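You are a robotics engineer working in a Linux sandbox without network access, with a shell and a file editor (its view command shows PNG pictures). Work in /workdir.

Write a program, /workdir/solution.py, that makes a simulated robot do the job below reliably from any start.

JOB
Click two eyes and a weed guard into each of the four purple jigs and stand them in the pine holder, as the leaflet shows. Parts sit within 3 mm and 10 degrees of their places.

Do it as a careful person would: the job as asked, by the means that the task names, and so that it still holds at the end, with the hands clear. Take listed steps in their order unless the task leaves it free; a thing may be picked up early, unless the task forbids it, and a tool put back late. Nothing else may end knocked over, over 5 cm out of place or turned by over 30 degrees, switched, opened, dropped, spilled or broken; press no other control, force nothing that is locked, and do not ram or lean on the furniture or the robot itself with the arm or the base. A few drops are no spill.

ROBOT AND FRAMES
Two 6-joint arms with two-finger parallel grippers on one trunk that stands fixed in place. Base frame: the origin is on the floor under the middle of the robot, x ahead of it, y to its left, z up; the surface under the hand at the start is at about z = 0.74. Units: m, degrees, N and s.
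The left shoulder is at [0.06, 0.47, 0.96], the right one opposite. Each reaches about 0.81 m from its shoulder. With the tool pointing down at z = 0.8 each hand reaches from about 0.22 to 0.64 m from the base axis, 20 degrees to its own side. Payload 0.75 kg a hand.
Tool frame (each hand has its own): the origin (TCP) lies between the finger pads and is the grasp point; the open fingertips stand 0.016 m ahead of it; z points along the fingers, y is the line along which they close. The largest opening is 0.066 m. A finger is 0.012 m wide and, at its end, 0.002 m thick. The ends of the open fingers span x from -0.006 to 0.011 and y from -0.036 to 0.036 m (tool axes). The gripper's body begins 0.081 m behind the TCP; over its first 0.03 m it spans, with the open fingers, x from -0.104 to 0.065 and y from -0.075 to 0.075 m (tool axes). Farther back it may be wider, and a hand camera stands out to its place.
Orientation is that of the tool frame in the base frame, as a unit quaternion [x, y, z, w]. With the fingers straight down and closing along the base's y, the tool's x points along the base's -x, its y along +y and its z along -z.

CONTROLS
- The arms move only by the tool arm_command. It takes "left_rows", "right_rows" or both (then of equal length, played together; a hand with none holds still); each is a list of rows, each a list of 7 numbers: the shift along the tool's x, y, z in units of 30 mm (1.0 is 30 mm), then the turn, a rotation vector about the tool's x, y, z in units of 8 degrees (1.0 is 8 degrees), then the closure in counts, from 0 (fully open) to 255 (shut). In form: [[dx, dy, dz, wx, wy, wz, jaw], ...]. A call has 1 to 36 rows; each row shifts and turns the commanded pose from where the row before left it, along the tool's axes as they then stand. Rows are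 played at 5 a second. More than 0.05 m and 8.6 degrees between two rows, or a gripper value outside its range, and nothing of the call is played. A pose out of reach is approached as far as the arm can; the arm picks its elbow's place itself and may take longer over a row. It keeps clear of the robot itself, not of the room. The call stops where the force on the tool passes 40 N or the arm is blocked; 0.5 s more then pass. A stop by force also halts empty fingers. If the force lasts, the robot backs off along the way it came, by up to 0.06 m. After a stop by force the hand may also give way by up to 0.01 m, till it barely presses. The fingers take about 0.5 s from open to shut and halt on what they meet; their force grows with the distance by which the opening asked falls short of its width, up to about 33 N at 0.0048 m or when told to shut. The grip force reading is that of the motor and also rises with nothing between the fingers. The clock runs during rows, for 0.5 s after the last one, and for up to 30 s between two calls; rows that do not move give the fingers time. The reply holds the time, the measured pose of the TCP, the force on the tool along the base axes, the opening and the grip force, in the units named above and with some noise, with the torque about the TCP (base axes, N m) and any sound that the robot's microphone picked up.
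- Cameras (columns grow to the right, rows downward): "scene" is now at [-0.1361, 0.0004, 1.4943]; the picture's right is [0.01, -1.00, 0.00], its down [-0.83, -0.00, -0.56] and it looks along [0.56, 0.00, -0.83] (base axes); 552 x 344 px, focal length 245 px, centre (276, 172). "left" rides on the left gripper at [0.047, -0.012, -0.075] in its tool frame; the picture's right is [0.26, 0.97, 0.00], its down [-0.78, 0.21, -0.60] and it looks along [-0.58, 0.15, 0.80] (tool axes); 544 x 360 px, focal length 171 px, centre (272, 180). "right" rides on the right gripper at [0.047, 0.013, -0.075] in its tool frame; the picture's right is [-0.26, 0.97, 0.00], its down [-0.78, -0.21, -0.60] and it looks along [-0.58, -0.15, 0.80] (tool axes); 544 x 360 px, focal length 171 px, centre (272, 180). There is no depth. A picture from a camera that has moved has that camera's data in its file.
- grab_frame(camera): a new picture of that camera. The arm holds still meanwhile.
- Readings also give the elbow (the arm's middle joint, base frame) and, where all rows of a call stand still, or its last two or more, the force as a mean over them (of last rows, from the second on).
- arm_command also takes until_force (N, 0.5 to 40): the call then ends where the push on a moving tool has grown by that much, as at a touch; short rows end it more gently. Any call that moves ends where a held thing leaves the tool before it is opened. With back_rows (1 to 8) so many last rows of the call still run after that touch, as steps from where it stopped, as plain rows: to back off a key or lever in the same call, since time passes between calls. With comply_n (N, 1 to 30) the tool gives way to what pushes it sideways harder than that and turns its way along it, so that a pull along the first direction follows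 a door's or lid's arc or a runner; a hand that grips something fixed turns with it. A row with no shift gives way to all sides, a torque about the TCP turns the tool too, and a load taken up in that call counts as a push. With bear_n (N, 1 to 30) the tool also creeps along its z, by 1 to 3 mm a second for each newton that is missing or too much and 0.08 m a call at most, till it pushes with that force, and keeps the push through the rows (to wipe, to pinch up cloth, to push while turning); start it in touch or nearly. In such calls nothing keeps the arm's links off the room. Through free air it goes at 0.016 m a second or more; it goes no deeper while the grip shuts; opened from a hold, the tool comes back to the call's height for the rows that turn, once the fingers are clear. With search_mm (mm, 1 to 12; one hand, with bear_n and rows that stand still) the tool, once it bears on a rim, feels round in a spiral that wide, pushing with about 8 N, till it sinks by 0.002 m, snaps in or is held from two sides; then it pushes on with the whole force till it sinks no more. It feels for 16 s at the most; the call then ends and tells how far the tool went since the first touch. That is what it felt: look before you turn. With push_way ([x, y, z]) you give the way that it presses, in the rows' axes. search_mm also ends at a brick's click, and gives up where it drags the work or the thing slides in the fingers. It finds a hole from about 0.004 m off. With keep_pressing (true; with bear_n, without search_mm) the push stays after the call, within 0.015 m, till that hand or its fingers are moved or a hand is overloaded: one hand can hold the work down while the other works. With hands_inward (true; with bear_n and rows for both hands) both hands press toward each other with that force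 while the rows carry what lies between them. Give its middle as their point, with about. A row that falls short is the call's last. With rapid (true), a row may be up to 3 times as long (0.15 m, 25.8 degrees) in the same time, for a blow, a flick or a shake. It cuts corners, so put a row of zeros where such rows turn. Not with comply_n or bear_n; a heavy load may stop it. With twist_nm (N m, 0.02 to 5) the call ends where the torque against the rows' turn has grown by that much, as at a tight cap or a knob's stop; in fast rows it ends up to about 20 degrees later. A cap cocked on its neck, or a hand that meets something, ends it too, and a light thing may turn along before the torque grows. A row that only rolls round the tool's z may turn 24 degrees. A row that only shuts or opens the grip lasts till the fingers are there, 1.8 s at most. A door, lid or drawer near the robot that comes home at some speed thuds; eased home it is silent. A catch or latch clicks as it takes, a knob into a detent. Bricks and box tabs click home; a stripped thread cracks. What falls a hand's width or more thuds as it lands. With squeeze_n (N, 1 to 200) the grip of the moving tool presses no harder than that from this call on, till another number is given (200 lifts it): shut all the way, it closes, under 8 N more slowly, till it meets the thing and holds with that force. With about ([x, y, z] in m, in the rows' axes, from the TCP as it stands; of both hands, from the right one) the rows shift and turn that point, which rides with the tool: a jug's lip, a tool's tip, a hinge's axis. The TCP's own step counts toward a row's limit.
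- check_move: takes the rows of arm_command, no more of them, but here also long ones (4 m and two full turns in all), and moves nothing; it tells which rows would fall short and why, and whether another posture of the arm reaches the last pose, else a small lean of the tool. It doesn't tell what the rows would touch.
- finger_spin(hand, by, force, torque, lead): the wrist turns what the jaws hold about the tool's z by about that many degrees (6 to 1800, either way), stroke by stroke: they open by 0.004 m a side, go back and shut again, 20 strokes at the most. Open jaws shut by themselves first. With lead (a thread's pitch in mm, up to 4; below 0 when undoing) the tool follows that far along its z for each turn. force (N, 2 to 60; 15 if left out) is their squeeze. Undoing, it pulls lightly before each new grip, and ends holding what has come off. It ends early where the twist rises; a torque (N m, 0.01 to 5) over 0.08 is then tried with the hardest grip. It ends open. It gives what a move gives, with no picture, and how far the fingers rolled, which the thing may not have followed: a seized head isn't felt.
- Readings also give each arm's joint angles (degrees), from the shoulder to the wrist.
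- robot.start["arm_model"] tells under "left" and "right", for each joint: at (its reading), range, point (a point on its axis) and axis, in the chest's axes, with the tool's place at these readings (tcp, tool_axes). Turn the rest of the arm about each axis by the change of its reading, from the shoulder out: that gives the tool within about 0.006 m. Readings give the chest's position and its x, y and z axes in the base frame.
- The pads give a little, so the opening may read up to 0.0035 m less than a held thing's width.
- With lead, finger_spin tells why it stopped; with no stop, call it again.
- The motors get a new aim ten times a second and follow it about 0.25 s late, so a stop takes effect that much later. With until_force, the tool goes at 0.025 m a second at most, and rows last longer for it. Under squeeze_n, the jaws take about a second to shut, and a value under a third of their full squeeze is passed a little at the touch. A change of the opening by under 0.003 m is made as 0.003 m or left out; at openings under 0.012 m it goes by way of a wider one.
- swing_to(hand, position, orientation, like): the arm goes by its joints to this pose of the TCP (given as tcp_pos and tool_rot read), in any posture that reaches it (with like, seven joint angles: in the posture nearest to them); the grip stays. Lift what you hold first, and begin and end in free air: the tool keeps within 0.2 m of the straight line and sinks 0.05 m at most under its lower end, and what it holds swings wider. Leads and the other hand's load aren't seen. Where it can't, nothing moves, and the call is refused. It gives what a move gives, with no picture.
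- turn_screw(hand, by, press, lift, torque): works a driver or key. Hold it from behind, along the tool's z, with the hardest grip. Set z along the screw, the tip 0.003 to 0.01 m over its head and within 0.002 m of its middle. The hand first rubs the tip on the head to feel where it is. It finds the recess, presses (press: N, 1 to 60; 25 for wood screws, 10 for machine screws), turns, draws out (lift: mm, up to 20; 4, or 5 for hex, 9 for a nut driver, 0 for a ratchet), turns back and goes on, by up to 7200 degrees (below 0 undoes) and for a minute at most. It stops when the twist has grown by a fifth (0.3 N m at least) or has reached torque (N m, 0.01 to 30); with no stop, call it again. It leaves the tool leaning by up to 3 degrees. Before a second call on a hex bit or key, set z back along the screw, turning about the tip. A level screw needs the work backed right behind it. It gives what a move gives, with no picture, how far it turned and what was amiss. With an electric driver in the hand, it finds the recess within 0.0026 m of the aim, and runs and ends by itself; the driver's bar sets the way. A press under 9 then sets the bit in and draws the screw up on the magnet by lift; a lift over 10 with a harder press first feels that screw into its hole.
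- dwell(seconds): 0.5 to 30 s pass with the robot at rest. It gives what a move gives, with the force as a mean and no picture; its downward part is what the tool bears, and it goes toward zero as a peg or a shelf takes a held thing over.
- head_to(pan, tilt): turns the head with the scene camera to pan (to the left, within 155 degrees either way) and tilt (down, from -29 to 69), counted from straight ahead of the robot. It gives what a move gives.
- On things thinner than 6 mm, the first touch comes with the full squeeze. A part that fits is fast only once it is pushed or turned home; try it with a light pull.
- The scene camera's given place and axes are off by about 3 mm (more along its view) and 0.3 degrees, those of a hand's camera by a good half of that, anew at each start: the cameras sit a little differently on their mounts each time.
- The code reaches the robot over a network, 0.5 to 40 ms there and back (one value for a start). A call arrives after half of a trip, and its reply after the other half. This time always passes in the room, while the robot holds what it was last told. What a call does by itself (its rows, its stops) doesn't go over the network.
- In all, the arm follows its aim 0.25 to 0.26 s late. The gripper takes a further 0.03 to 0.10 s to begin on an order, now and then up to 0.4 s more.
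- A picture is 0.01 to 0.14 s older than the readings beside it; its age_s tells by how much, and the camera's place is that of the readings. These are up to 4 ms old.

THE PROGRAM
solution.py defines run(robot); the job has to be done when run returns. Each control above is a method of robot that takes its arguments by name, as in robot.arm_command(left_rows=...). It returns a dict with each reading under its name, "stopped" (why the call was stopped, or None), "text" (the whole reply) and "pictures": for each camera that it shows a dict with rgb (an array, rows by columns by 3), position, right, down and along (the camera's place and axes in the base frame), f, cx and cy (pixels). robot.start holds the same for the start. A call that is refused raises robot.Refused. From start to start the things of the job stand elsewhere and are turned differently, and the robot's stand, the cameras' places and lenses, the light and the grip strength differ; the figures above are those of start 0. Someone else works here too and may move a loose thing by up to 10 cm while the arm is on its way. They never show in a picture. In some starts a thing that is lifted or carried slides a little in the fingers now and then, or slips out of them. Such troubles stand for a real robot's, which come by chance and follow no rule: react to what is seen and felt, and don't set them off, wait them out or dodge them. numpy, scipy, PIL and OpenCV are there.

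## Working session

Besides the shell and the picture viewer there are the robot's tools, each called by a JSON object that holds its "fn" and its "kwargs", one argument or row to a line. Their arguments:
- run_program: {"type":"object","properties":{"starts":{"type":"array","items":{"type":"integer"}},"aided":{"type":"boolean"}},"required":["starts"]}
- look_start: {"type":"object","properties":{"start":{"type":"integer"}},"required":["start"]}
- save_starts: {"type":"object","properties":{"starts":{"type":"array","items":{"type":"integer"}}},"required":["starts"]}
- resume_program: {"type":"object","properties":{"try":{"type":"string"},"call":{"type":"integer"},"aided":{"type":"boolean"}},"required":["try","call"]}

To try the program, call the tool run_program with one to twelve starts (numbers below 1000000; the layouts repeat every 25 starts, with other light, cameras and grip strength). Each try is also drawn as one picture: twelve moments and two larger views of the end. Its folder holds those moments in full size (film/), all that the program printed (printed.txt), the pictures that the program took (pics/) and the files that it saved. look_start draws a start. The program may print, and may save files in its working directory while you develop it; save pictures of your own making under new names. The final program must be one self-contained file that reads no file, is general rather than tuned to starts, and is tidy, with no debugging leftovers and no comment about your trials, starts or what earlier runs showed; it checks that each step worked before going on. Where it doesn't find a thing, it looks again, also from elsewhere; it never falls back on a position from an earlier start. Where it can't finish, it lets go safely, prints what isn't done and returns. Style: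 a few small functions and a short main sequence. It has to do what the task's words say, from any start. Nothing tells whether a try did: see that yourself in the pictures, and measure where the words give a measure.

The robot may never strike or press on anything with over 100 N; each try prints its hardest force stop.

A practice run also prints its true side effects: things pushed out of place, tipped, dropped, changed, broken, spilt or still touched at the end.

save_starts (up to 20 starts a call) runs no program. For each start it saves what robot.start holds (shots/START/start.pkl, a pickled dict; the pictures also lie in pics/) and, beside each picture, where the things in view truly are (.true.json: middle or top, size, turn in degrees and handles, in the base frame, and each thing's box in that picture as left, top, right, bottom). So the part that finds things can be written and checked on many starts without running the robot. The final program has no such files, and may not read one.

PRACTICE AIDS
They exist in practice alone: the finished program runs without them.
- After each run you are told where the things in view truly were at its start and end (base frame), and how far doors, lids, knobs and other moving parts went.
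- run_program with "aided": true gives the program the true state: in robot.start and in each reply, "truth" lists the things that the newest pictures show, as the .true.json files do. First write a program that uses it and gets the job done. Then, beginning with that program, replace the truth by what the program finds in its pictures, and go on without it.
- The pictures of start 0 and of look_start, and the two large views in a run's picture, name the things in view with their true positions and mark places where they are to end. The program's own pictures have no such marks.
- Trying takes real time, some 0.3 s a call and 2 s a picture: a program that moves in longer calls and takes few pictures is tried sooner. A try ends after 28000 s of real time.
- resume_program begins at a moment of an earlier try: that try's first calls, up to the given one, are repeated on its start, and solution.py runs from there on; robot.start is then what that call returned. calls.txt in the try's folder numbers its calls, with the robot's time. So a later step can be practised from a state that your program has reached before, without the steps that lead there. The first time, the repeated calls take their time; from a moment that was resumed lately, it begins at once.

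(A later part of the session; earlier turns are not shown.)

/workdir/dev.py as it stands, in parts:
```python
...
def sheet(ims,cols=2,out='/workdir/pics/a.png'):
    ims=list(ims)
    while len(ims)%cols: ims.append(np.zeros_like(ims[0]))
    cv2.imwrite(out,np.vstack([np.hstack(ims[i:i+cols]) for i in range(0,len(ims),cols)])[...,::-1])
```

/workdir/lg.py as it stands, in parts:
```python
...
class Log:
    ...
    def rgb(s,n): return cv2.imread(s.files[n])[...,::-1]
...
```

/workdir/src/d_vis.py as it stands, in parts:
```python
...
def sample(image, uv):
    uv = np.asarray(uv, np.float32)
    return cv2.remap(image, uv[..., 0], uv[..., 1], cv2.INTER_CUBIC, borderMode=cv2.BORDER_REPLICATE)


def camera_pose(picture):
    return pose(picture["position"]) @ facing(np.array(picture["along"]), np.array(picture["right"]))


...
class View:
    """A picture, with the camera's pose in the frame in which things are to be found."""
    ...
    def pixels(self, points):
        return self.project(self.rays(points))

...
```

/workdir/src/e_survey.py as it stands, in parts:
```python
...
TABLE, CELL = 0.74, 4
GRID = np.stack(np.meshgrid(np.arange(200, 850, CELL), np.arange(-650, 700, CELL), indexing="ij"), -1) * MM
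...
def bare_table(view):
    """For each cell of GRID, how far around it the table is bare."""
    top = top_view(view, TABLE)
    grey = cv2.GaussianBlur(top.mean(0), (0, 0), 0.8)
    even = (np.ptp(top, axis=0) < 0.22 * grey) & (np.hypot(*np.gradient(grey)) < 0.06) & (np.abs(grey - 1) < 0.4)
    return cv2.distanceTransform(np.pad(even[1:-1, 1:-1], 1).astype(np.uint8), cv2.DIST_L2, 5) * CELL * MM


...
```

```bash
cd /workdir && cat src/a_geo.py src/b_arm.py src/c_shapes.py
```

```text
"""Clicks two eyes and a weed guard into each of four jigs and stands them in the holder.

The left hand holds a jig in the air while the right hand presses the parts in. The arms are
soft and read their pose only roughly, so every approach is steered by the hand's own camera.
Poses are 4x4 matrices in metres; shapes and grips are written in millimetres.
"""
from collections import namedtuple
from contextlib import suppress
from functools import cache, partial
from itertools import permutations

import cv2
import numpy as np
from numpy.linalg import inv, norm, solve
from scipy.spatial.distance import cdist
from scipy.spatial.transform import Rotation

MM = 1e-3
X, Y, Z = np.eye(3)
rad = np.radians


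class Trouble(Exception):
    """A step did not work."""


class OutOfReach(Trouble):
    """No posture of the arm does what is asked."""


class Stuck(Trouble):
    """The job cannot go on."""


class Missed(Trouble):
    """The fingers did not close on what they should have."""


# ---------------------------------------------------------------- geometry

def unit(v):
    return v / (norm(v, axis=-1, keepdims=True) + 1e-12)


def turn(axis, angle):
    """Rotation matrices about an axis, for one angle or an array of them."""
    K, angle = np.cross(np.eye(3), axis), np.asarray(angle)[..., None, None]
    return np.eye(3) + np.sin(angle) * K + (1 - np.cos(angle)) * K @ K


def pose(place=(0, 0, 0), axes=np.eye(3)):
    place = np.asarray(place, float)
    T = np.zeros(np.broadcast_shapes(place.shape[:-1], axes.shape[:-2]) + (4, 4))
    T[..., :3, :3], T[..., :3, 3], T[..., 3, 3] = axes, place, 1
    return T


def shift(x=0, y=0, z=0):
    return pose(np.array([x, y, z]) * MM)


def spin(axis, degrees):
    return pose(axes=turn(axis, rad(degrees)))


def facing(z, x):
    """The orientation with this z axis whose x axis is as near as possible to x."""
    z = unit(z)
    y = unit(np.cross(z, x))
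    return pose(axes=np.stack([np.cross(y, z), y, z], -1))


def apply(T, points):
    return points @ np.swapaxes(T[..., :3, :3], -1, -2) + T[..., None, :3, 3]


def gap(A, B):
    """Shift and rotation vector that lead from pose A to pose B."""
    twist = Rotation.from_matrix(B[..., :3, :3] @ A[:3, :3].T).as_rotvec()
    return np.concatenate([B[..., :3, 3] - A[:3, 3], twist], -1)


def step(A, d):
    return pose(A[:3, 3] + d[..., :3], Rotation.from_rotvec(d[..., 3:]).as_matrix() @ A[:3, :3])


def line(A, B, metres, degrees):
    """Evenly spaced poses from A (left out) to B, no farther apart than given."""
    d = gap(A, B)
    count = int(max(norm(d[:3]) / metres, norm(d[3:]) / rad(degrees))) + 1
    return step(A, np.outer(np.arange(1, count + 1) / count, d))


def off(A, B):
    """How far two poses are apart, in millimetres and degrees."""
    d = gap(A, B)
    return norm(d[:3]) / MM, np.degrees(norm(d[3:]))


def balls(T, table):
    """Rows of x, y, z and radius in millimetres, placed at T, in metres."""
    centres = apply(T, table[:, :3] * MM)
    radii = np.broadcast_to(table[:, 3:] * MM, centres.shape[:-1] + (1,))
    return np.concatenate([centres, radii], -1)


def distance(a, b):
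    """The least gap between two sets of balls."""
    a, b = a.reshape(-1, 4), b.reshape(-1, 4)
    return (cdist(a[:, :3], b[:, :3]) - a[:, 3:] - b[:, 3]).min(initial=1.0)


# ---------------------------------------------------------------- arms

UPPER_ARM, FOREARM, HAND = np.array([0.05955, 0, 0.3]), 0.3, 0.1997
FLANGE = np.array([[0, 0, 1], [0, 1, 0], [-1, 0, 0]])
HARD_LIMITS = rad([[-120, -100, 12, -174, 5, -174], [120, 69, 175, 174, 120, 174]])
EASY_LIMITS = rad([[-100, -60, 24, -162, 10, -162], [100, 68, 145, 162, 104, 162]])
REST, TUCKED = rad([[0, 20, 85, 0, 70, 0], [0, -5, 100, 0, 75, 0]])
GRIPPER = np.array([[x, y, -99, 19] for x in (-12, 10) for y in (-60, -30, 0, 30, 60)]
                   + [[-82, 0, -105, 31], [-48, 0, -115, 25], [50, 0, -90, 21],
                      [0, 0, -135, 38], [0, 0, -170, 33], [0, 0, -205, 40]])
FINGER_BALLS = np.array([[3, 2, 9, 6], [2, 6, -8, 12], [0, 14, -30, 19], [0, 18, -60, 24]])
READING_NOISE = np.diag(np.repeat([2e-4, rad(0.2)], 3) ** 2)
FRICTION_NOISE = np.diag(np.tile(rad([0.03, 0.2, 0.1, 0.05, 0.05, 0.05]), 2) ** 2)
STOP_NOISE = np.diag(rad([0.08, 0.1, 0.1, 0.15, 0.15, 0.15]) ** 2)


def hand_balls(opening):
    finger = FINGER_BALLS + [0, opening / 2, 0, 0]
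    return np.vstack([GRIPPER, finger, finger * [1, -1, 1, 1]])


def strain(q):
    """A cost that grows toward the joints' limits and the end of the reach, and is infinite beyond."""
    room = np.minimum(q - EASY_LIMITS[0], EASY_LIMITS[1] - q)
    cost = np.exp(-np.abs(room) / rad(18)).sum(-1) + 12 * np.maximum(q[..., 1] - rad(58), 0)
    return np.where((room > 0).all(-1), cost, np.inf)


class Arm:
    """One arm: its kinematics, and moves that make up for sag and joint friction.

    A Kalman filter follows the joints and, for each joint and direction, the further lead
    that the command needs over them.
    """

    def __init__(self, rig, name):
        self.rig, self.name = rig, name
        self.shoulder = np.array([0.06, 0.47 if name == "left" else -0.47, 0.96])
        self.jaw, self.load, self.engaged = 0.0, None, False
        self.mount = calibrate(rig.robot.start["pictures"][name], self.measured, self.opening)
        self.take_hold()

    def take_hold(self):
        """Command the present pose outright, so that later rows start from a known aim."""
        q = self.joints(self.measured)
        self.aim = q + self.sag(q)[0]
        T = self.links(self.aim)[2]
        self.rig.call("swing_to", hand=self.name, position=T[:3, 3].tolist(),
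                      orientation=Rotation.from_matrix(T[:3, :3]).as_quat().tolist(),
                      like=self.rig.readings[self.name + "_joint angles"])
        self.q, self.lead = self.joints(self.measured), np.zeros((2, 6))
        self.spread = np.eye(18) * 1e-3 ** 2
        self.spread[6:, 6:] = FRICTION_NOISE

    @property
    def measured(self):
        read = self.rig.readings
        return pose(read[self.name + "_tcp_pos"],
                    Rotation.from_quat(read[self.name + "_tool_rot"]).as_matrix())

    @property
    def opening(self):
        return self.rig.readings[self.name + "_width"] / MM

    @property
    def has_lost_load(self):
        return self.load is not None and self.opening < self.load.grip.width / 2

    @property
    def has_slid(self):
        """Whether the load is no longer safely where it was gripped."""
        mm, degrees = off(shift(PAD_X, 0, 10), self.load.pose @ self.load.grip.pose @ shift(PAD_X, 0, 10))
        return mm > 4.5 or degrees > 15 or abs(self.opening - self.load.width) > 0.6

    @property
    def needs_new_grip(self):
        return self.has_slid or self.load.attempts >= 2

    @property
    def tool(self):
        return self.links(self.q)[2]

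    def links(self, q):
        """Elbow, wrist and tool pose at joint angles q."""
        q = np.moveaxis(q, -1, 0)
        elbow = self.shoulder + turn(Z, q[0]) @ turn(Y, q[1]) @ UPPER_ARM
        forearm = turn(Z, q[0]) @ turn(Y, q[1] + q[2] - np.pi / 2)
        wrist = elbow + FOREARM * forearm[..., 0]
        axes = forearm @ turn(X, q[3]) @ turn(Y, q[4]) @ turn(X, q[5]) @ FLANGE
        return elbow, wrist, pose(wrist + HAND * axes[..., 2], axes)

    def joints(self, T):
        """Joint angles for tool poses; the elbow comes out straight where they are too far."""
        w = T[..., :3, 3] - HAND * T[..., :3, 2] - self.shoulder
        upper, bend = norm(UPPER_ARM), np.arctan2(UPPER_ARM[0], UPPER_ARM[2])
        span = np.clip(norm(w, axis=-1), 0.05, upper + FOREARM - 1e-9)
        rise = np.arccos((upper ** 2 + span ** 2 - FOREARM ** 2) / (2 * upper * span))
        fold = np.arccos((span ** 2 - upper ** 2 - FOREARM ** 2) / (2 * upper * FOREARM))
        yaw = np.arctan2(w[..., 1], w[..., 0])
        lean = np.arctan2(norm(w[..., :2], axis=-1), w[..., 2]) - rise
        M = turn(Y, np.pi / 2 - lean - fold) @ turn(Z, -yaw) @ T[..., :3, :3] @ FLANGE.T
        return np.stack([yaw, lean - bend, fold + bend, np.arctan2(M[..., 1, 0], -M[..., 2, 0]),
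                         np.arccos(np.clip(M[..., 0, 0], -1, 1)),
                         np.arctan2(M[..., 0, 1], M[..., 0, 2])], -1)

    def jacobian(self, q):
        return gap(self.links(q)[2], self.links(q + 1e-6 * np.eye(6))[2]).T / 1e-6

    def body(self, q, load):
        """Balls that enclose the arm, and what it carries, at joint angles q."""
        elbow, wrist, tool = self.links(q)
        forearm = np.linspace(elbow, wrist, 7, axis=-2)
        pieces = [np.insert(forearm, 3, 0.035, -1), balls(tool, hand_balls(self.opening))]
        return np.concatenate(pieces + ([balls(tool @ load.pose, load.balls)] if load else []), -2)

    def sag(self, q):
        """How far the command must lie above the joints, and how far ahead to move them."""
        axes, J = self.links(q)[2][:3, :3], self.jacobian(q)
        at_wrist = J[2] - HAND * np.cross(J[3:].T, axes[:, 2])[:, 2]
        sag = (J[2] * [0, 0.65, 0.75, 2.14, 1, 0] + at_wrist * [0, 2, 0.31, 0, 0, 0]
               - np.cross(J[3:].T, axes[:, 0])[:, 2] * [0, 0, 0, 0.06, 0.16, 0.09])
        sag[1] -= 0.27 * np.sin(q[1] + 0.19)
        return rad(sag), rad([0.16, 0.45 + 1.5 * abs(at_wrist[1]), 0.39, 0.13, 0.23, 0.14])

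    def observe(self, looseness=0.0):
        self.spread[:6, :6] += looseness ** 2 * np.eye(6)
        H = np.hstack([self.jacobian(self.q), np.zeros((6, 12))])
        gain = self.spread @ H.T @ inv(H @ self.spread @ H.T + READING_NOISE)
        change = gain @ gap(self.tool, self.measured)
        self.q, self.lead = self.q + change[:6], self.lead + change[6:].reshape(2, 6)
        self.spread -= gain @ H @ self.spread

    def play(self, aims):
        rows, last = [], self.links(self.aim)[2]
        for aim in self.links(np.array(aims))[2]:
            for T in line(last, aim, 0.045, 8):
                d = gap(pose(), inv(last) @ T)
                rows.append([*(d[:3] / 0.03).tolist(), *(d[3:] / rad(8)).tolist(), self.jaw])
                last = T
        for first in range(0, len(rows), 36):
            reply = self.rig.call("arm_command", **{self.name + "_rows": rows[first:first + 36]})
            if reply["stopped"]:
                for arm in self.rig.arms:
                    arm.take_hold()
                raise Trouble(f"the {self.name} arm was stopped: {reply['stopped']}")
        self.aim = aims[-1]
        if any(arm.has_lost_load for arm in self.rig.arms):
            raise Trouble("a thing has slipped out of the fingers")

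    def follow(self, path, pressing=False):
        """Go through joint angles. While pressing, q stays the intended posture."""
        aims, way = [], np.zeros(6)
        for before, q in zip([self.q, *path], path):
            way = np.where(np.abs(q - before) > rad(0.015), np.sign(q - before), way)
            sag, friction = self.sag(q)
            slack = q + sag + self.lead.mean(0)
            aims.append(slack + way * (friction + (self.lead[0] - self.lead[1]) / 2))
        self.play(aims + [aims[-1]] * 2 + ([] if pressing else [slack]))
        self.spread[6:, 6:] += FRICTION_NOISE * min(1, 0.02 + np.abs(q - self.q).max())
        self.q, F = q, np.eye(18)
        for j in np.flatnonzero(way):
            F[j, j], F[j, j + (6 if way[j] > 0 else 12)] = 0, -1
        self.spread = F @ self.spread @ F.T
        self.spread[:6, :6] += STOP_NOISE
        if not pressing:
            self.observe()

    def move(self, T, pace=20, pressing=False):
        """Go straight to a tool pose, at pace millimetres a row."""
        path = self.joints(line(self.tool, T, pace * MM, 6))
        jumps = np.abs(np.diff(np.vstack([self.q, path]), axis=0)).max() > 1
        if jumps or (path < HARD_LIMITS[0]).any() or (path > HARD_LIMITS[1]).any():
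            raise OutOfReach(f"the {self.name} arm cannot reach that far")
        self.follow(path, pressing)

    def relax(self):
        """Stop pressing, without pulling: aim at the pose to which the arm has given way."""
        self.q = self.joints(self.measured)
        self.play([self.q + self.sag(self.q)[0] + self.lead.mean(0)] * 3)
        self.observe(0.02)

    def settle(self, T, within, tries=3):
        for _ in range(tries):
            self.move(T)
            if off(self.tool, T)[0] < within:
                break

    def grip(self, opening):
        self.jaw = float(np.clip(255 * (1 - opening / 66), 0, 255))
        self.play([self.aim] * 4)

    def look(self):
        picture = self.rig.call("grab_frame", camera=self.name)["pictures"][self.name]
        return View(picture, self.mount, fingers(self.opening))


# ---------------------------------------------------------------- shapes

# A part is the convex hull of a cloud. Its role: a "solid" is followed by its outline and hides
# what lies behind it, a "mark" is only followed, a "screen" only hides, a "wire" is a thin line.
Part = namedtuple("Part", "cloud tint role")


def lathe(profile, count=28):
    a = np.linspace(0, 2 * np.pi, count, endpoint=False)
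    return np.vstack([np.c_[r * np.cos(a), r * np.sin(a), np.full(count, z)]
                      for r, z in profile]) * MM


def slab(x0, x1, y0, y1, heights):
    corners = np.array([[x0, y0], [x1, y0], [x1, y1], [x0, y1]])
    rim = np.linspace(corners, np.roll(corners, -1, 0), 24).reshape(-1, 2)
    return np.vstack([np.insert(rim, 2, z, 1) for z in heights]) * MM


def placed(T, parts, role=None):
    return [Part(apply(T, p.cloud), p.tint, role or p.role) for p in parts
            if role is None or p.role in ("solid", "screen")]


FINGER = np.array([[13.7, 12.8, -10], [8.7, 0.3, 16.2], [-1.3, -0.1, 15.3], [-10.3, 2.4, -10]])
PAD_X, FINGERTIP = 3.7, 15.8


def fingers(opening):
    near, tip_near, tip_far, far = FINGER
    heel = tip_far + 2.6 * (far - tip_far)
    blade = [tip_near, tip_far, tip_near + 2.6 * (near - tip_near), heel, heel + [0, 50, 0]]
    root = [[17, 6, -30], [17, 40, -30], [20, 40, -60], [-15, 40, -90], [-20, 4, -90], heel]
    return [Part((np.array(cloud) + [0, opening / 2, 0]) * [1, side, 1] * MM, "dark", "screen")
            for cloud in (blade, root) for side in (-1, 1)]


# Eyes and guards have their origin at the root of the stem, which points down their z axis.
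STEM = 6
EYE = [Part(lathe([(6.25, 0), (6.4, 3.1), (3.03, 4.86)]), "gold", "solid"),
       Part(lathe([(3.03, 4.86), (1.8, 5.3)]), "hole", "mark")]
GUARD = [Part(lathe([(3.04, 0), (3.04, 2.2)], 16), "dark", "solid"),
         Part(lathe([(2.35, 2.2), (3.15, 48)], 12), "dark", "solid")]
STEM_CLOUD = lathe([(1.85, 0), (1.85, 1 - STEM), (1.15, -STEM)], 12)

# A jig has its origin between the eyes, x toward the hook and z up when it stands.
SEATS = {"left eye": shift(y=9.4) @ facing(Y, -X),
         "right eye": shift(y=-9.4) @ facing(-Y, -X),
         "guard": shift(13.6, 0, 10.1) @ spin(Y, 50)}
EYES = ("left eye", "right eye")
JIG_BALLS = np.array([[-6, 0, 0, 15], [8, 0, 0, 15], [28, 0, -3, 6], [42, 0, -3, 4],
                      [56, 0, -3, 4], [70, 0, -3, 4], [81, 0, 2, 4], [86, 0, 11, 4],
                      [81, 0, 20, 4], [70, 0, 25, 4], [59, 0, 25, 4]])
GUARD_BALLS = np.array([[0, 0, z, 5] for z in (8, 20, 32, 44)])
DONE_BALLS = np.vstack([JIG_BALLS, balls(SEATS["guard"], GUARD_BALLS) / MM])


def bare_jig():
    t = np.linspace(0, 2 * np.pi, 48, endpoint=False)[:, None]
    y = np.linspace(-9.4, 9.4, 11) + 0 * t
    c, s = np.sqrt(1 - (y / 12.71) ** 2) * [np.cos(t), np.sin(t)]
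    head = np.stack([0.69 + 18.07 * c, y, np.maximum(12.28 * s * (1 + 0.09 * c) - 0.84, -10.98)], -1)
    axis = shift(z=-2.91) @ spin(Y, 90)
    bend = np.linspace(0, np.pi, 20)
    hook = np.c_[np.r_[np.linspace(38, 69, 13), 71.9 + 13.95 * np.sin(bend), 69, 66.5, 64],
                 np.zeros(36),
                 np.r_[np.full(13, -2.91), 11.04 - 13.95 * np.cos(bend), 25, 25, 25]]
    return [Part(head.reshape(-1, 3) * MM, "purple", "solid"),
            Part(apply(axis, lathe([(3.32, 14), (3.32, 27.45)], 16)), "purple", "solid"),
            Part(apply(axis, lathe([(3.59, 27.45), (1.73, 35.71)], 16)), "purple", "solid"),
            Part(hook * MM, "dark", "wire"),
            Part(apply(shift(-12.39, 0, 10.97) @ spin(X, 90), lathe([(2.82, 0)], 14)), "dark", "wire")]


def jig_shape(fitted):
    parts = bare_jig()
    for name, seat in SEATS.items():
        socket = [Part(lathe([(2.5, -1.3) if name == "guard" else (2.07, 0)], 20), "hole", "mark")]
        parts += placed(seat, socket if name not in fitted else GUARD if name == "guard" else EYE)
    return parts


def shape_of(name, fitted):
    if name == "jig":
        return jig_shape(fitted)
    body = EYE if name == "eye" else GUARD
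    return body + [body[0]._replace(cloud=STEM_CLOUD)]


# The parts board has its origin amid the eyes, at the height of the rails' tops.
BOARD_HEIGHT = 0.764
SPOTS = {"eye": [shift(x, y) for y in (60, 20, -20, -60) for x in (-27.5, 27.5)],
         "guard": [shift(97.5, y) for y in (66, 22, -22, -66)]}


def board_shape(stock):
    parts = [Part(slab(-72.5, 147.5, -99.7, 99.7, (-24, -12.4)), "wood", "mark")]
    for name, shape in (("eye", EYE), ("guard", GUARD)):
        for k, spot in enumerate(SPOTS[name]):
            parts += placed(spot, shape if k in stock[name] else [Part(lathe([(2.1, 0)], 12), "hole", "mark")])
    return parts


# The holder has its origin in the middle of its top. BERTHS are the poses of jigs standing in it.
HOLDER_HEIGHT = 0.764
POCKETS = (-105, -35, 35, 105)
BERTHS = [shift(x, -27.9, 7) @ spin(Z, 90) for x in POCKETS]


def holder_shape():
    parts = [Part(slab(-145, 145, -57.5, 57.5, (-24, 0)), "wood", "mark")]
    for x in POCKETS:
        rim = np.vstack([slab(x - 11, x + 11, -42.7, -11.7, [0]),
                         slab(x - 9, x + 9, -44.7, -9.7, [0])])
        parts.append(Part(rim, "hole", "mark"))
        pin = [Part(lathe([(1.93, 0), (1.93, 5.7), (1, 7.7)], 12), "hole", "solid")]
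        parts += placed(shift(x - 4.6, 26), pin) + placed(shift(x + 4.6, 26), pin)
    return parts


HOLDER = holder_shape()
```

```bash
cd /workdir && cat src/d_vis.py src/e_survey.py src/f_rig.py tail.py mk.py
```

```text
# ---------------------------------------------------------------- vision

Edges = namedtuple("Edges", "points pixels normals tints")
Sighting = namedtuple("Sighting", "pose score")
WIDE = 14, 10, 7, 5, 3, 2, 2


def clearest(sightings):
    return max(sightings, key=lambda seen: seen.score)


def unless_better(seen, others):
    """This sighting, unless one of the others is clearly better."""
    other = clearest(others)
    return other if other.score > seen.score + 0.1 else seen


def sample(image, uv):
    uv = np.asarray(uv, np.float32)
    return cv2.remap(image, uv[..., 0], uv[..., 1], cv2.INTER_CUBIC, borderMode=cv2.BORDER_REPLICATE)


def camera_pose(picture):
    return pose(picture["position"]) @ facing(np.array(picture["along"]), np.array(picture["right"]))


def outward(sides):
    return unit(sides[:, ::-1] * [1, -1])


class View:
    """A picture, with the camera's pose in the frame in which things are to be found."""

    def __init__(self, picture, mount, screens=()):
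        self.mount, self.focal = mount, picture["f"]
        self.centre = np.array([picture["cx"], picture["cy"]]) - 0.5
        self.rgb = cv2.GaussianBlur(picture["rgb"].astype(np.float32), (0, 0), 0.6)
        self.size = np.array(self.rgb.shape[1::-1])
        r, g, b = np.moveaxis(self.rgb, 2, 0)
        self.tints = {"dark": -(r + g + b) / 3, "hole": -r, "gold": g - 1.5 * b,
                      "purple": b + 0.3 * r - 1.4 * g, "wood": r - 1.1 * b}
        self.screens = [self.silhouette(part) for part in screens]

    def rays(self, points):
        return (points - self.mount[:3, 3]) @ self.mount[:3, :3]

    def project(self, rays):
        return rays[..., :2] / np.maximum(rays[..., 2:], 0.004) * self.focal + self.centre

    def pixels(self, points):
        return self.project(self.rays(points))

    def inside(self, uv, margin=3):
        return ((uv > margin) & (uv < self.size - 1 - margin)).all(-1)

    def silhouette(self, part):
        """A part's outline as corners and their pixels, a plane through it, and its tint."""
        rays = self.rays(part.cloud)
        uv = self.project(rays)
        order = cv2.convexHull(uv.astype(np.float32), returnPoints=False)[:, 0]
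        nearness = 1 / np.maximum(rays[:, 2], 0.004)
        plane = np.linalg.lstsq(np.insert(uv, 2, 1, 1), nearness, rcond=None)[0]
        return part.cloud[order], uv[order], plane, part.tint

    def outline(self, part):
        """Points about 2.5 pixels apart along a part's outline, and the outward normals."""
        if part.role == "wire":
            ends = part.cloud
            return (ends[1:] + ends[:-1]) / 2, outward(np.diff(self.pixels(ends), axis=0))
        cloud = part.cloud[self.inside(self.pixels(part.cloud), -400) & (self.rays(part.cloud)[:, 2] > 0.01)]
        if len(cloud) < 3:
            return np.zeros((0, 3)), np.zeros((0, 2))
        corners, uv = self.silhouette(part._replace(cloud=cloud))[:2]
        sides = np.roll(uv, -1, 0) - uv
        ends = np.r_[0, np.cumsum(norm(sides, axis=1))]
        count = int(np.clip(ends[-1] / 2.5, 8, 140))
        index = np.interp((np.arange(count) + 0.5) / count * ends[-1], ends, np.arange(len(ends)))
        k = np.minimum(index.astype(int), len(uv) - 1)
        points = corners[k] + (index - k)[:, None] * (np.roll(corners, -1, 0) - corners)[k]
        return points, outward(sides[k])

    def edges(self, parts, T, hiding=True):
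        """The points of the parts' outlines that this view should show with the thing at T."""
        parts = placed(T, parts)
        found = [(k, *self.outline(part)) for k, part in enumerate(parts) if part.role != "screen"]
        owner = np.concatenate([np.full(len(points), k) for k, points, _ in found])
        points, normals = (np.vstack([f[i] for f in found]) for i in (1, 2))
        tints = np.array([part.tint for part in parts])[owner]
        uv, nearness = self.pixels(points), 1 / np.maximum(self.rays(points)[:, 2], 0.004)
        shown = self.inside(uv)
        screens = [(k, self.silhouette(part)) for k, part in enumerate(parts)
                   if part.role in ("solid", "screen")]
        for k, (_, polygon, plane, tint) in screens + [(-1, s) for s in self.screens if hiding]:
            out = outward(np.roll(polygon, -1, 0) - polygon)
            beside = (np.array([uv, uv + 2 * normals]) @ out.T - (polygon * out).sum(1)).max(-1)
            behind = (beside[0] < 2.2) & (nearness < uv @ plane[:2] + plane[2])
            shown &= (owner == k) | ~np.where(tints == tint, beside.min(0) < 0.3, behind)
        wires = np.array([part.role == "wire" for part in parts])[owner]
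        return Edges(points[shown], uv[shown], normals[shown], np.where(wires, "wire", tints)[shown])

    def measure(self, edges, reach):
        """How far along its normal each edge shows in the picture, and how strongly."""
        t = np.arange(-reach - 2, reach + 2.01, 0.25)
        response = np.zeros((len(edges.points), len(t) - 16))
        for tint in set(edges.tints):
            mine = edges.tints == tint
            across = edges.pixels[mine, None] + edges.normals[mine, None] * t[:, None]
            p = sample(self.tints["dark" if tint == "wire" else tint], across)
            response[mine] = (p[:, 8:-8] - np.maximum(p[:, :-16], p[:, 16:]) if tint == "wire"
                              else p[:, 4:-12] - p[:, 12:-4])
        peak = response.argmax(1)
        k = np.clip(peak, 1, response.shape[1] - 2)
        a, b, c = (response[np.arange(len(k)), k + i] for i in (-1, 0, 1))
        return t[k + 8] + 0.25 * np.clip((a - c) / (2 * (a - 2 * b + c) - 1e-9), -1, 1), b * (k == peak)

    def slopes(self, edges):
        """How far each edge moves along its normal when its point moves along x, y and z."""
        moved = self.pixels(edges.points + 1e-5 * np.eye(3)[:, None]) - edges.pixels
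        return (moved * edges.normals).sum(-1).T / 1e-5

    def score(self, parts, T):
        """The share of the outline that shows where it should."""
        edges = self.edges(parts, T)
        offset, strength = self.measure(edges, 2)
        return np.sum((np.abs(offset) < 0.9) & (strength > 8)) / (len(offset) + 5)

    def track(self, parts, T, mm, degrees, reaches=(5, 4, 3, 2, 2), prior=None):
        """Fit a pose to the edges near T; it is known beforehand to about mm and degrees."""
        prior = T if prior is None else prior
        trust = np.diag(np.r_[np.ones(3) * mm * MM, np.ones(3) * rad(degrees)] ** -2.0)
        for reach in reaches:
            edges = self.edges(parts, T)
            offset, strength = self.measure(edges, reach)
            G = self.slopes(edges)
            J, d = np.hstack([G, np.cross(edges.points - T[:3, 3], G)]), np.zeros(6)
            for width in np.array([0.75, 0.5, 0.25]) * reach:
                w = 6 * np.clip(strength / 6 - 1, 0, 1) / (1 + ((offset - J @ d) / width) ** 2) ** 2
                d = solve(J.T @ (J * w[:, None]) + trust, J.T @ (w * offset) + trust @ gap(T, prior))
            T = step(T, d)
        return Sighting(T, self.score(parts, T))

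    def regain(self, parts, T, pivot):
        """Look more widely for a thing that may have turned about a point."""
        turns = [pose(pivot) @ spin(axis, degrees) @ pose(-pivot)
                 for axis in (X, Y, Z) for degrees in (-22, -10, 10, 22)]
        return clearest(self.track(parts, guess, 3, 6, (10, 8, 6, 4, 3, 2, 2)) for guess in [T, *(turns @ T)])

    def search(self, parts, guesses):
        """Find a thing from rough guesses; the search widens if it does not show clearly."""
        seen = self.sweep(parts, guesses, 14)
        if seen.score < 0.8:
            seen = unless_better(seen, [self.sweep(parts, guesses, 24)])
            seen = unless_better(seen, [self.track(parts, seen.pose @ spin(axis, degrees), 20, 6, WIDE)
                                        for axis in (X, Y, Z) for degrees in (-7, 7)])
        return seen

    def sweep(self, parts, guesses, degrees):
        """The best fit from guesses that may be off by so many degrees as the camera sees it."""
        grid = rad(np.arange(-degrees, degrees + 0.1, 0.7))
        tilts = Rotation.from_rotvec([[a, b, 0] for a in grid for b in grid]).as_matrix()
        free = np.ones(self.rgb.shape[:2], np.float32)
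        for screen in self.screens:
            cv2.fillConvexPoly(free, screen[1].astype(np.int32), 0)
        free = cv2.erode(np.pad(free[1:-1, 1:-1], 1), np.ones((7, 7)))
        falls = {name: -np.stack(np.gradient(cv2.GaussianBlur(image, (0, 0), 1.6))[::-1], -1)
                 * free[..., None] for name, image in self.tints.items()}
        found = []
        for guess in guesses:
            edges, votes = self.edges(parts, guess, hiding=False), np.zeros(len(tilts))
            for tint in set(edges.tints) - {"wire"}:
                mine = edges.tints == tint
                uv = self.project(self.rays(edges.points[mine]) @ tilts.transpose(0, 2, 1))
                fall = (sample(falls[tint], uv) * edges.normals[mine]).sum(-1)
                votes += np.clip(fall / 12, 0, 1).sum(1)
            best = votes.argmax()
            T = self.mount @ pose(axes=tilts[best]) @ inv(self.mount) @ guess
            found.append((votes[best] / (len(edges.points) + 5), T, guess))
        found.sort(key=lambda f: -f[0])
        return clearest(self.track(parts, T, 20, 6, (8, 6, 5, 4, 3, 2, 2), guess) for _, T, guess in found[:6])


def calibrate(picture, tool, opening):
    """The hand camera's pose on the tool, refined by where it sees the fingers' edges."""
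    view = View(picture, inv(tool) @ camera_pose(picture))
    stretches = np.linspace(-0.1, 0.92, 14), np.linspace(0.25, 0.75, 5), np.linspace(0.1, 1.6, 14)
    points, ways = [], []
    for side in (-1, 1):
        corners = (FINGER + [0, opening / 2, 0]) * [1, side, 1] * MM
        for a, b, t in zip(corners, corners[1:], stretches):
            points += list(a + t[:, None] * (b - a))
            ways += [side * 1e-4 * unit(a - b)] * len(t)
    points = np.array(points)
    for reach in (9, 7, 5, 3, 2, 2):
        uv = view.pixels(points)
        edges = Edges(points, uv, outward(view.pixels(points + ways) - uv), np.full(len(uv), "dark"))
        offset, strength = view.measure(edges, reach)
        offset, J = offset + 0.2, -view.slopes(edges)
        w = 16 * (strength > 10) / (1 + (5 * offset / reach) ** 2)
        view.mount[:3, 3] += solve(J.T @ (J * w[:, None]) + np.eye(3) / 0.002 ** 2, J.T @ (w * offset))
    return view.mount


# ---------------------------------------------------------------- the table from above

TABLE, CELL = 0.74, 4
GRID = np.stack(np.meshgrid(np.arange(200, 850, CELL), np.arange(-650, 700, CELL), indexing="ij"), -1) * MM
# Plans are boxes (x0, x1, y0, y1) with a weight for finding pine there; later ones cover earlier.
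HOLDER_PLAN = ([(-162, 162, -74, 74, -1), (-145, 145, -57, 57, 1)]
               + [(x - 11, x + 11, -44, -10, -3) for x in POCKETS])
BOARD_PLAN = [(-88, 163, -116, 116, -1), (-72, 147, -100, 100, 1), (-68, -52, -55, 55, -3)]


def top_view(view, height):
    """The colours over GRID at this height, as multiples of the table's grey."""
    top = sample(view.rgb, view.pixels(np.insert(GRID, 2, height, -1))) + 1
    middle = top[(np.abs(GRID - [0.5, 0]) < [0.15, 0.45]).all(-1)]
    chroma = np.ptp(middle, axis=1) / middle.sum(1)
    return np.moveaxis(top / np.median(middle[chroma < np.percentile(chroma, 40)], 0), 2, 0)


def match_plan(view, plan, height):
    """Where on the table a pine thing with this plan lies."""
    r, g, b = top_view(view, height)
    pine = np.prod(np.clip([12 * (g - b) / (r + g + b), 10 * (g / r - 0.7), 4 * (r - 0.85)], 0, 1), 0)
    cells = np.stack(np.mgrid[-52:53, -52:53], -1) * CELL
    best = Sighting(None, -np.inf)
    for yaw in range(0, 360, 2):
        x, y = np.moveaxis(cells @ turn(Z, rad(yaw))[:2, :2], 2, 0)
        weights = np.zeros(x.shape, np.float32)
        for x0, x1, y0, y1, weight in plan:
            weights[(x > x0) & (x < x1) & (y > y0) & (y < y1)] = weight
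        fit = cv2.filter2D(pine, -1, weights, borderType=cv2.BORDER_CONSTANT) / (weights > 0).sum()
        if fit.max() > best.score:
            place = GRID.reshape(-1, 2)[fit.argmax()]
            best = Sighting(pose([*place, height]) @ spin(Z, yaw), fit.max())
    return best


def purple_spots(view, height):
    """The places of the jigs' heads."""
    r, g, b = top_view(view, height)
    purple = cv2.GaussianBlur(b + 0.3 * r - 1.3 * g, (0, 0), 1.5)
    peaks = (purple == cv2.dilate(purple, np.ones((9, 9)))) & (purple > max(0.15, 0.45 * purple.max()))
    return [np.r_[place, height] for place in GRID[peaks]]


def bare_table(view):
    """For each cell of GRID, how far around it the table is bare."""
    top = top_view(view, TABLE)
    grey = cv2.GaussianBlur(top.mean(0), (0, 0), 0.8)
    even = (np.ptp(top, axis=0) < 0.22 * grey) & (np.hypot(*np.gradient(grey)) < 0.06) & (np.abs(grey - 1) < 0.4)
    return cv2.distanceTransform(np.pad(even[1:-1, 1:-1], 1).astype(np.uint8), cv2.DIST_L2, 5) * CELL * MM


def new_specks(before, now, near):
    """Places where something gold or black has turned up, the likeliest first."""
    tops = [top_view(view, TABLE + 0.008) for view in (before, now)]
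    darker = tops[0][2] - tops[1][2]
    darker = cv2.GaussianBlur(darker, (0, 0), 1) - cv2.GaussianBlur(darker, (0, 0), 6)
    for r, g, b in tops:
        darker[cv2.dilate(b + 0.3 * r - 1.3 * g, np.ones((5, 5))) > 0.2] = 0
    weight = darker / (1 + (norm(GRID - near[:2], axis=-1) / 0.25) ** 2)
    peaks = (weight == cv2.dilate(weight, np.ones((11, 11)))) & (weight > max(0.04, 0.5 * weight.max()))
    return [np.r_[place, TABLE + 0.008] for place in GRID[peaks][np.argsort(-weight[peaks])]]


# ---------------------------------------------------------------- the workplace

Dropped = namedtuple("Dropped", "fitted place others")
CLEARANCE = 0.025
HEAD_TURNS = (0, 48), (20, 54), (-20, 54), (0, 56)
BASES = np.array([[0.06, y, 0.9, 0.11] for y in (-0.47, 0.47)])


def through(stops):
    """A path in short steps through joint angles."""
    return np.vstack([np.linspace(a, b, int(norm((b - a) * [2, 2, 2, 1, 1, 1]) / rad(7)) + 2)[1:]
                      for a, b in zip(stops, stops[1:])])


class Rig:
    """The robot, and what is known of the things on the table."""

    def __init__(self, robot):
        self.robot, self.readings, self.heard = robot, dict(robot.start), ""
        self.holder = self.board = None
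        self.stock = {name: set(range(len(spots))) for name, spots in SPOTS.items()}
        self.standing, self.unchecked, self.lying, self.strays = {}, set(), [], []
        self.plan = self.dropped = self.scene = self.tidy_scene = None
        self.bare, self.searches, self.upset = np.zeros(GRID.shape[:2]), 0, False
        self.dice = np.random.default_rng(0)
        self.arms = self.left, self.right = Arm(self, "left"), Arm(self, "right")

    def call(self, control, **arguments):
        reply = getattr(self.robot, control)(**arguments)
        self.readings.update(reply)
        self.heard += "".join(row for row in reply["text"].splitlines() if row.startswith("heard"))
        return reply

    @property
    def has_clicked(self):
        return self.heard.rfind("snap") > self.heard.rfind("pop")

    @property
    def jig_hand(self):
        return next((arm for arm in self.arms if arm.load and arm.load.name == "jig"), None)

    def other(self, arm):
        return self.right if arm is self.left else self.left

    def overview(self):
        """Find the holder and the parts board with the head's camera, turning it if need be."""
        for arm in self.arms:
            self.park(arm)
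        for pan, tilt in HEAD_TURNS:
            picture = self.call("grab_frame", camera="scene")["pictures"]["scene"]
            view = View(picture, camera_pose(picture))
            holder, board = match_plan(view, HOLDER_PLAN, 0.758), match_plan(view, BOARD_PLAN, 0.75)
            if min(holder.score, board.score) > 0.45:
                return view, holder.pose, board.pose
            self.call("head_to", pan=pan, tilt=tilt)
        raise Trouble("the holder or the parts board is not in sight")

    def survey(self):
        self.scene, self.holder, self.board = self.overview()
        self.holder[2, 3], self.board[2, 3] = HOLDER_HEIGHT, BOARD_HEIGHT
        self.bare = bare_table(self.scene)
        taken = np.reshape([(self.holder @ BERTHS[k])[:3, 3] for k in self.standing], (-1, 3))
        self.lying = [place for place in purple_spots(self.scene, 0.768)
                      if (norm(taken - place, axis=1) > 0.028).all()]

    def lose(self, name, fitted, place):
        """Note that a jig or a part now lies loose near a place."""
        if name == "jig":
            self.dropped = Dropped(fitted, place, self.lying)
        else:
            self.strays.append((name, place))

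    def bare_around(self, points):
        """How far around each point the table is bare."""
        cells = np.rint((points[..., :2] - GRID[0, 0]) / (CELL * MM)).astype(int)
        return self.bare[tuple(np.moveaxis(np.clip(cells, 0, np.subtract(self.bare.shape, 1)), -1, 0))]

    def floor(self, body):
        """The height that each of these balls has to stay above."""
        x, r = body[..., 0], body[..., 3]
        return np.where(x - r < 0.2, 0.84, np.where(self.bare_around(body) > 0.7 * r, TABLE + 0.008, 0.765))

    def room(self, body, *others):
        """How far balls stay from the table, the things on it, the leaflet behind and others."""
        x, _, z, r = body.reshape(-1, 4).T
        obstacles, back = [BASES, *others], 1.0
        if self.holder is not None:
            obstacles += [balls(self.board @ SPOTS["guard"][k], GUARD_BALLS) for k in self.stock["guard"]]
            obstacles += [balls(self.holder @ BERTHS[k], DONE_BALLS) for k in self.standing]
            back = max(apply(self.holder, HOLDER[0].cloud)[:, 0].max(), self.board[0, 3] + 0.13)
        heights = np.minimum(z - self.floor(body).ravel(), 0.59 * (z - TABLE) + 0.81 * (back - x))
        return min((heights - r).min(), distance(body, np.vstack(obstacles)))

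    def route(self, arm, goal):
        """A free path through joint space, or None. A load had better stay low over the table."""
        other = self.other(arm)
        obstacle = other.body(other.q, other.load)
        ends = np.array([arm.q, goal])
        need = min(CLEARANCE, self.room(arm.body(ends, arm.load), obstacle) - 0.004)
        drawn_in = [ends + share * (TUCKED - ends) * [1, 1, 1, 0, 0, 0] for share in (0, 0.2, 0.4, 0.7, 1)]
        random = [ends + self.dice.normal(size=(2, 6)) * rad(size) for size in range(8, 68) for _ in range(3)]
        paths = [through([arm.q, *np.clip(vias, *EASY_LIMITS), goal]) for vias in drawn_in + random]
        paths[0] = through(ends)

        def risk(path):
            x, _, z = arm.links(path)[2][:, :3, 3].T
            return np.sum(1 + 60 * np.maximum(self.holder[0, 3] - 0.08 - x, 0) + 10 * np.maximum(z - 0.95, 0))

        return next((path for path in (sorted(paths, key=risk) if arm.load else paths)
                     if self.room(arm.body(path, arm.load), obstacle) > need), None)

    def travel(self, arm, goal, together=False):
        """Go to joint angles. The other arm makes way, unless the two are to work together."""
        other = self.other(arm)
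        crowded = distance(arm.body(goal, arm.load), other.body(other.q, other.load)) < 0.03
        path = self.route(arm, goal) if together or not crowded else None
        if path is None and not together:
            self.park(other)
            path = self.route(arm, goal)
        if path is None:
            raise Trouble(f"there is no free way for the {arm.name} arm")
        arm.engaged = False
        note("way", len(path), (arm.links(path)[2][:, 0, 3].min() - self.holder[0, 3]), arm.links(path)[2][:, 2, 3].max()) if arm.load else 0
        arm.follow(path)

    def park(self, arm):
        if np.abs(arm.q - REST).max() > rad(3):
            self.travel(arm, REST, together=True)

# ======== development logging ========
import pickle as _pk, traceback as _tb
np.set_printoptions(linewidth=220,suppress=True,precision=1)
_LOG=[]; _CL={}; _ST=dict(n=0,depth=0,last=None,tag='',rig=None)
def note(*a): _LOG.append(dict(kind='note',n=_ST['n'],tag=_ST['tag'],text=' '.join('%.2f'%x if isinstance(x,float) else str(x) for x in a)))
def _pack(parts):
    out=[]
    for p in parts:
        k=hash(p.cloud.round(5).tobytes()); _CL.setdefault(k,p.cloud.astype(np.float32)); out.append((k,p.tint,p.role))
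    return out
def _call(self,control,**kw):
    r=_call0(self,control,**kw); _ST['n']+=1; _ST['rig']=self
    e=dict(kind='call',n=_ST['n'],control=control,tag=_ST['tag'],r={k:v for k,v in r.items() if k not in('pictures','text')},extra=[x for x in r['text'].splitlines() if not x.startswith(('left','right','chest','time','head ','stops so far'))])
    if control=='grab_frame': _ST['last']=(_ST['n'],kw['camera']); e['pic']={k:v for k,v in r['pictures'][kw['camera']].items() if k!='rgb'}
    _LOG.append(e); return r
_call0=Rig.call; Rig.call=_call
def _wrapv(name):
    f=getattr(View,name)
    def g(self,parts,T,*a,**k):
        _ST['depth']+=1
        try: s=f(self,parts,T,*a,**k)
        finally: _ST['depth']-=1
        if not _ST['depth']:
            rig=_ST['rig']; h=_ST['last'][1]
            _LOG.append(dict(kind=name,n=_ST['last'][0],hand=h,tag=_ST['tag'],mount=self.mount,screens=[(None,x[1].astype(np.float32),x[2],x[3]) for x in self.screens],parts=_pack(parts),T0=T,T=s.pose,score=s.score,args=a,kw=k,tool=getattr(rig,h).tool if h!='scene' else None,fn=_tb.extract_stack(limit=2)[0].name))
        return s
    setattr(View,name,g)
_wrapv('track'); _wrapv('search')
def _wrapf(name):
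    f=globals()[name]
    def g(*a,**k):
        if name=='put_away' and not a[1].load: return
        old=_ST['tag']; _ST['tag']=name+':'+','.join(x if isinstance(x,str) else x.name for x in a if isinstance(x,(str,Arm))); n0=_ST['n']; note('begin')
        try: return f(*a,**k)
        except Exception as e: note('EXC',repr(e)); print('EXC in',_ST['tag'],_ST['n'],repr(e)[:150]); raise
        finally: _ST['tag']=old
    globals()[name]=g
for _n in ('fetch_jig','fetch_part','take_over','fit','stand','check_berth','fetch_stray','lay_down','put_away'):
    if _n in globals(): _wrapf(_n)
_run0=run
def run(robot):
    try: _run0(robot)
    except Exception: print(_tb.format_exc()[-700:])
    finally: _pk.dump((_LOG,_CL),open('log.pkl','wb')); print('calls',_ST['n'])
import glob,sys
s=''.join(open(f).read() for f in sorted(glob.glob('/workdir/src/[a-y]_*.py')))
main=open(sys.argv[1] if len(sys.argv)>1 and sys.argv[1]!='final' else '/workdir/src/z_main.py').read()
if 'final' in sys.argv:
    import re
    s=re.sub(r'^ *note\(.*\n','',s+main,flags=re.M)
else: s+=main+open('/workdir/tail.py').read()
compile(s,'solution.py','exec'); open('/workdir/solution.py','w').write(s); print(len(s.splitlines()),'lines')
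```

```bash
cd /workdir && cat lg.py dev.py sm.py stray.py ed.py; ls runs | tail -30
```

```text
from dev import *
import os
class Log:
    def __init__(s,run=''):
        if run and os.path.isdir('/workdir/runs/'+run): run='/workdir/runs/'+run
        s.dir=sorted(glob.glob('/workdir/runs/*%s*'%run if 'start' in run else '/workdir/runs/%s*'%run))[-1] if not os.path.isdir(run) else run
        s.log,s.cl=pickle.load(open(s.dir+'/log.pkl','rb'))
        s.calls={e['n']:e for e in s.log if e['kind']=='call'}
        s.looks=[e for e in s.log if e['kind'] in('track','search')]
        fs=[f for f in sorted(glob.glob(s.dir+'/pics/*.png'),key=lambda f:int(os.path.basename(f).split('_')[0]))]
        g=[e for e in s.calls.values() if e['control']=='grab_frame']
        s.files=dict(zip([e['n'] for e in g],fs[-len(g):])) if g else {}
    def rgb(s,n): return cv2.imread(s.files[n])[...,::-1]
    def parts(s,e): return [Part(s.cl[k].astype(float),t,r) for k,t,r in e['parts']]
    def view(s,e):
        v=View(dict(s.calls[e['n']]['pic'],rgb=s.rgb(e['n'])),e['mount']); v.screens=e['screens']; return v
    def ov(s,e,w=140,h=140,scale=2.5,full=False):
        v=s.view(e); return overlay(v,[(s.parts(e),e['T'])],None if full else around(v,e['T'],w,h),scale,'%d %s %.2f'%(e['n'],e['tag'][:16],e['score']),s.rgb(e['n']))
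    def show(s,a=0,b=1e9,only=None):
        for e in s.log:
            if not a<=e['n']<=b: continue
            if e['kind']=='note': print(e['n'],e['tag'],e['text'])
            elif e['kind']=='call':
                if e['extra'] not in ([],['taken']): print(e['n'],e['extra'])
            elif only is None or e['fn'] in only:
                d=gap(e['T0'] if e['kind']=='track' else e['T0'][0],e['T']); print(e['n'],' ',e['hand'][0],e['fn'][:4],'%.2f'%e['score'],(d[:3]*1e3).round(1),np.degrees(d[3:]).round().astype(int),(e['T'][:3,3]*1e3).round(1))
np.set_printoptions(linewidth=220,suppress=True,precision=1)
import glob,pickle,sys,json,time
for _f in sorted(glob.glob('/workdir/src/[a-y]_*.py')): exec(compile(open(_f).read(),_f,'exec'))
np.set_printoptions(linewidth=220,suppress=True,precision=2)
def fmt(T): return '%s %s'%((T[:3,3]*1e3).round(1),np.degrees(Rotation.from_matrix(T[:3,:3]).as_rotvec()).round(1))
def shot(s): return pickle.load(open(f'/workdir/shots/{s}/start.pkl','rb'))
def rpose(r,h): return pose(r[h+'_tcp_pos'],Rotation.from_quat(r[h+'_tool_rot']).as_matrix())
def draw(rgb,sets=(),crop=None,scale=3,gamma=.7):
    im=np.clip(255*(np.clip(rgb,0,255)/255.)**gamma,0,255).astype(np.uint8)
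    x0,y0,x1,y1=crop or (0,0,im.shape[1],im.shape[0])
    im=cv2.resize(im[y0:y1,x0:x1],None,fx=scale,fy=scale,interpolation=cv2.INTER_CUBIC)
    for uv,c in zip(sets,[(0,255,0),(255,0,0),(0,200,255),(255,255,0),(255,0,255),(255,255,255)]*5):
        for u in np.reshape(uv,(-1,2)):
            if np.abs(u).max()<3000: cv2.circle(im,tuple(np.round(((u-[x0,y0]+.5)*scale-.5)*16).astype(int).tolist()),13,c,-1,cv2.LINE_AA,4)
    return im
def overlay(v,items,crop=None,scale=3,text='',rgb=None):
    g=[];b=[]
    for parts,T in items:
        e=v.edges(parts,T); o,s=v.measure(e,2); ok=(np.abs(o)<.9)&(s>8); g.append(e.pixels[ok]); b.append(e.pixels[~ok])
    im=draw(v.rgb if rgb is None else rgb,[np.vstack(g),np.vstack(b)] if g else [],crop,scale)
    cv2.putText(im,text,(3,14),0,.45,(255,255,0),1); return im
def around(v,T,w=140,h=140):
    c=v.pixels(T[:3,3]); x0=int(np.clip(c[0]-w/2,0,544-w)); y0=int(np.clip(c[1]-h/2,0,360-h)); return x0,y0,x0+w,y0+h
def sheet(ims,cols=2,out='/workdir/pics/a.png'):
    ims=list(ims)
    while len(ims)%cols: ims.append(np.zeros_like(ims[0]))
    cv2.imwrite(out,np.vstack([np.hstack(ims[i:i+cols]) for i in range(0,len(ims),cols)])[...,::-1])
# compact per-step summary of a run
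from lg import *
def summary(run,only=None):
    l=Log(run); seg=[]
    for e in l.log:
        if e['kind']=='note' and e['text']=='begin': seg.append(dict(tag=e['tag'],n=e['n'],al=0,notes=[],sc=[],push=[],ins=[]))
        elif not seg: continue
        elif e['kind']=='note':
            t=e['text']
            if t.startswith('align'): seg[-1]['al']+=1; seg[-1]['last']=t[6:]; seg[-1]['p']=0
            elif t.startswith(('way','width')): pass
            elif t.startswith('push'):
                w=t.split(); 
                if not seg[-1].get('p'): seg[-1]['push'].append('')
                seg[-1]['p']=1; seg[-1]['push'][-1]='d%.0f l%.1f f%.0f%s'%(float(w[1]),float(w[2]),float(w[3]),'*' if 'snap' in t else '')
            else: seg[-1]['notes'].append(t[:90])
        elif e['kind']=='call':
            x=[y for y in e['extra'] if y!='taken' and y!='heard: snap' and 'so far' not in y]
            if x: seg[-1]['notes'].append(('%d:%s'%(e['n'],x))[:110])
        elif e['fn']=='inspect': seg[-1]['ins'].append(e['score'])
        else: seg[-1]['sc'].append(e['score'])
    for s in seg:
        if only is None or only(s): print(s['n'],s['tag'],'al%d'%s['al'],'sc%.2f'%min(s['sc'] or [9]),'in%.2f'%min(s['ins'] or [9]),'|'.join(s['push']),' '.join(s['notes']))
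    return l
if __name__=='__main__':
    for r in sys.argv[1:]: print(r); summary(r)
from lg import *
def things(e):
    t=e['r'].get('truth') or []
    return t['things'] if isinstance(t,dict) else t
if __name__=='__main__':
  for r in sys.argv[1:]:
    l=Log(r); first=None; seen=[]; board=None; out=[]
    for n,e in l.calls.items():
        if n>2200: break
        T=things(e)
        for t in T:
            if 'guard board' in t['name'] and board is None: board=pose(t['centre'])@spin(Z,t['yaw'])
        for t in T:
            c=np.array(t['centre'])
            if t['name'] in('stem eye','long weed guard') and (c[2]<.7615 or (t['name']=='stem eye' and .7655<c[2]<.7702)) and not any(norm(c-s)<.01 for s in seen):
                seen.append(c); out.append('%d %s %s %s tilt%s'%(n,e['tag'],t['name'][-5:],c*1e3,t.get('tilt')))
    print(r,'|'.join(out[:6]))
def sub(f,a,b):
    f='/workdir/src/'+f if not f.startswith('/') else f
    s=open(f).read(); assert s.count(a)==1,(f,a,s.count(a)); open(f,'w').write(s.replace(a,b))
def fn(f,name,new):
    """replace a top-level def/class or method by name"""
    import re
    f='/workdir/src/'+f; s=open(f).read()
    m=re.search(r'^( *)(def|class) '+name+r'\b.*?(?=\n\n+(?:(?!\1 )[ ]*[^ \n])|\Z)',s,flags=re.M|re.S); assert m,name
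    s=s[:m.start()]+new.strip('\n')+(s[m.end():] or '\n\n\n'); open(f,'w').write(s)
023_start0
024_start2
025_start2
026_start2
026_start21
026_start4
027_start25
027_start26
027_start28
027_start29
027_start31
027_start32
027_start35
027_start38
027_start46
027_start47
028_start47
028_start53
028_start55
028_start56
028_start57
028_start58
028_start60
028_start63
028_start65
028_start66
028_start71
028_start72
029_start55
029_start59
```

```bash
cd /workdir && cat > /tmp/b.py <<'E'
import sys; sys.path.insert(0,'/workdir')
from lg import *
ims=[]
for run in ('028_start56','028_start55','028_start71','028_start60'):
    l=Log(run)
    ns=[n for n,e in l.calls.items() if e['control']=='grab_frame' and 'scene.png' in l.files[n]]
    n=ns[min(2,len(ns)-1)]
    p=dict(l.calls[n]['pic'],rgb=l.rgb(n)); v=View(p,camera_pose(p))
    bare=bare_table(v)
    top=sample(v.rgb,v.pixels(np.insert(GRID,2,TABLE,-1))).clip(0,255).astype(np.uint8)
    top=top.copy()
    top[bare>0.03]=(top[bare>0.03]*[.6,1,.6]).astype(np.uint8)
    top[(bare==0)]=(top[bare==0]*[1,.7,.7]).astype(np.uint8)
    ims.append(cv2.resize(top[::-1,::-1],None,fx=2,fy=2))
sheet(ims)
E
python /tmp/b.py && python mk.py
```

```text
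1634 lines
```

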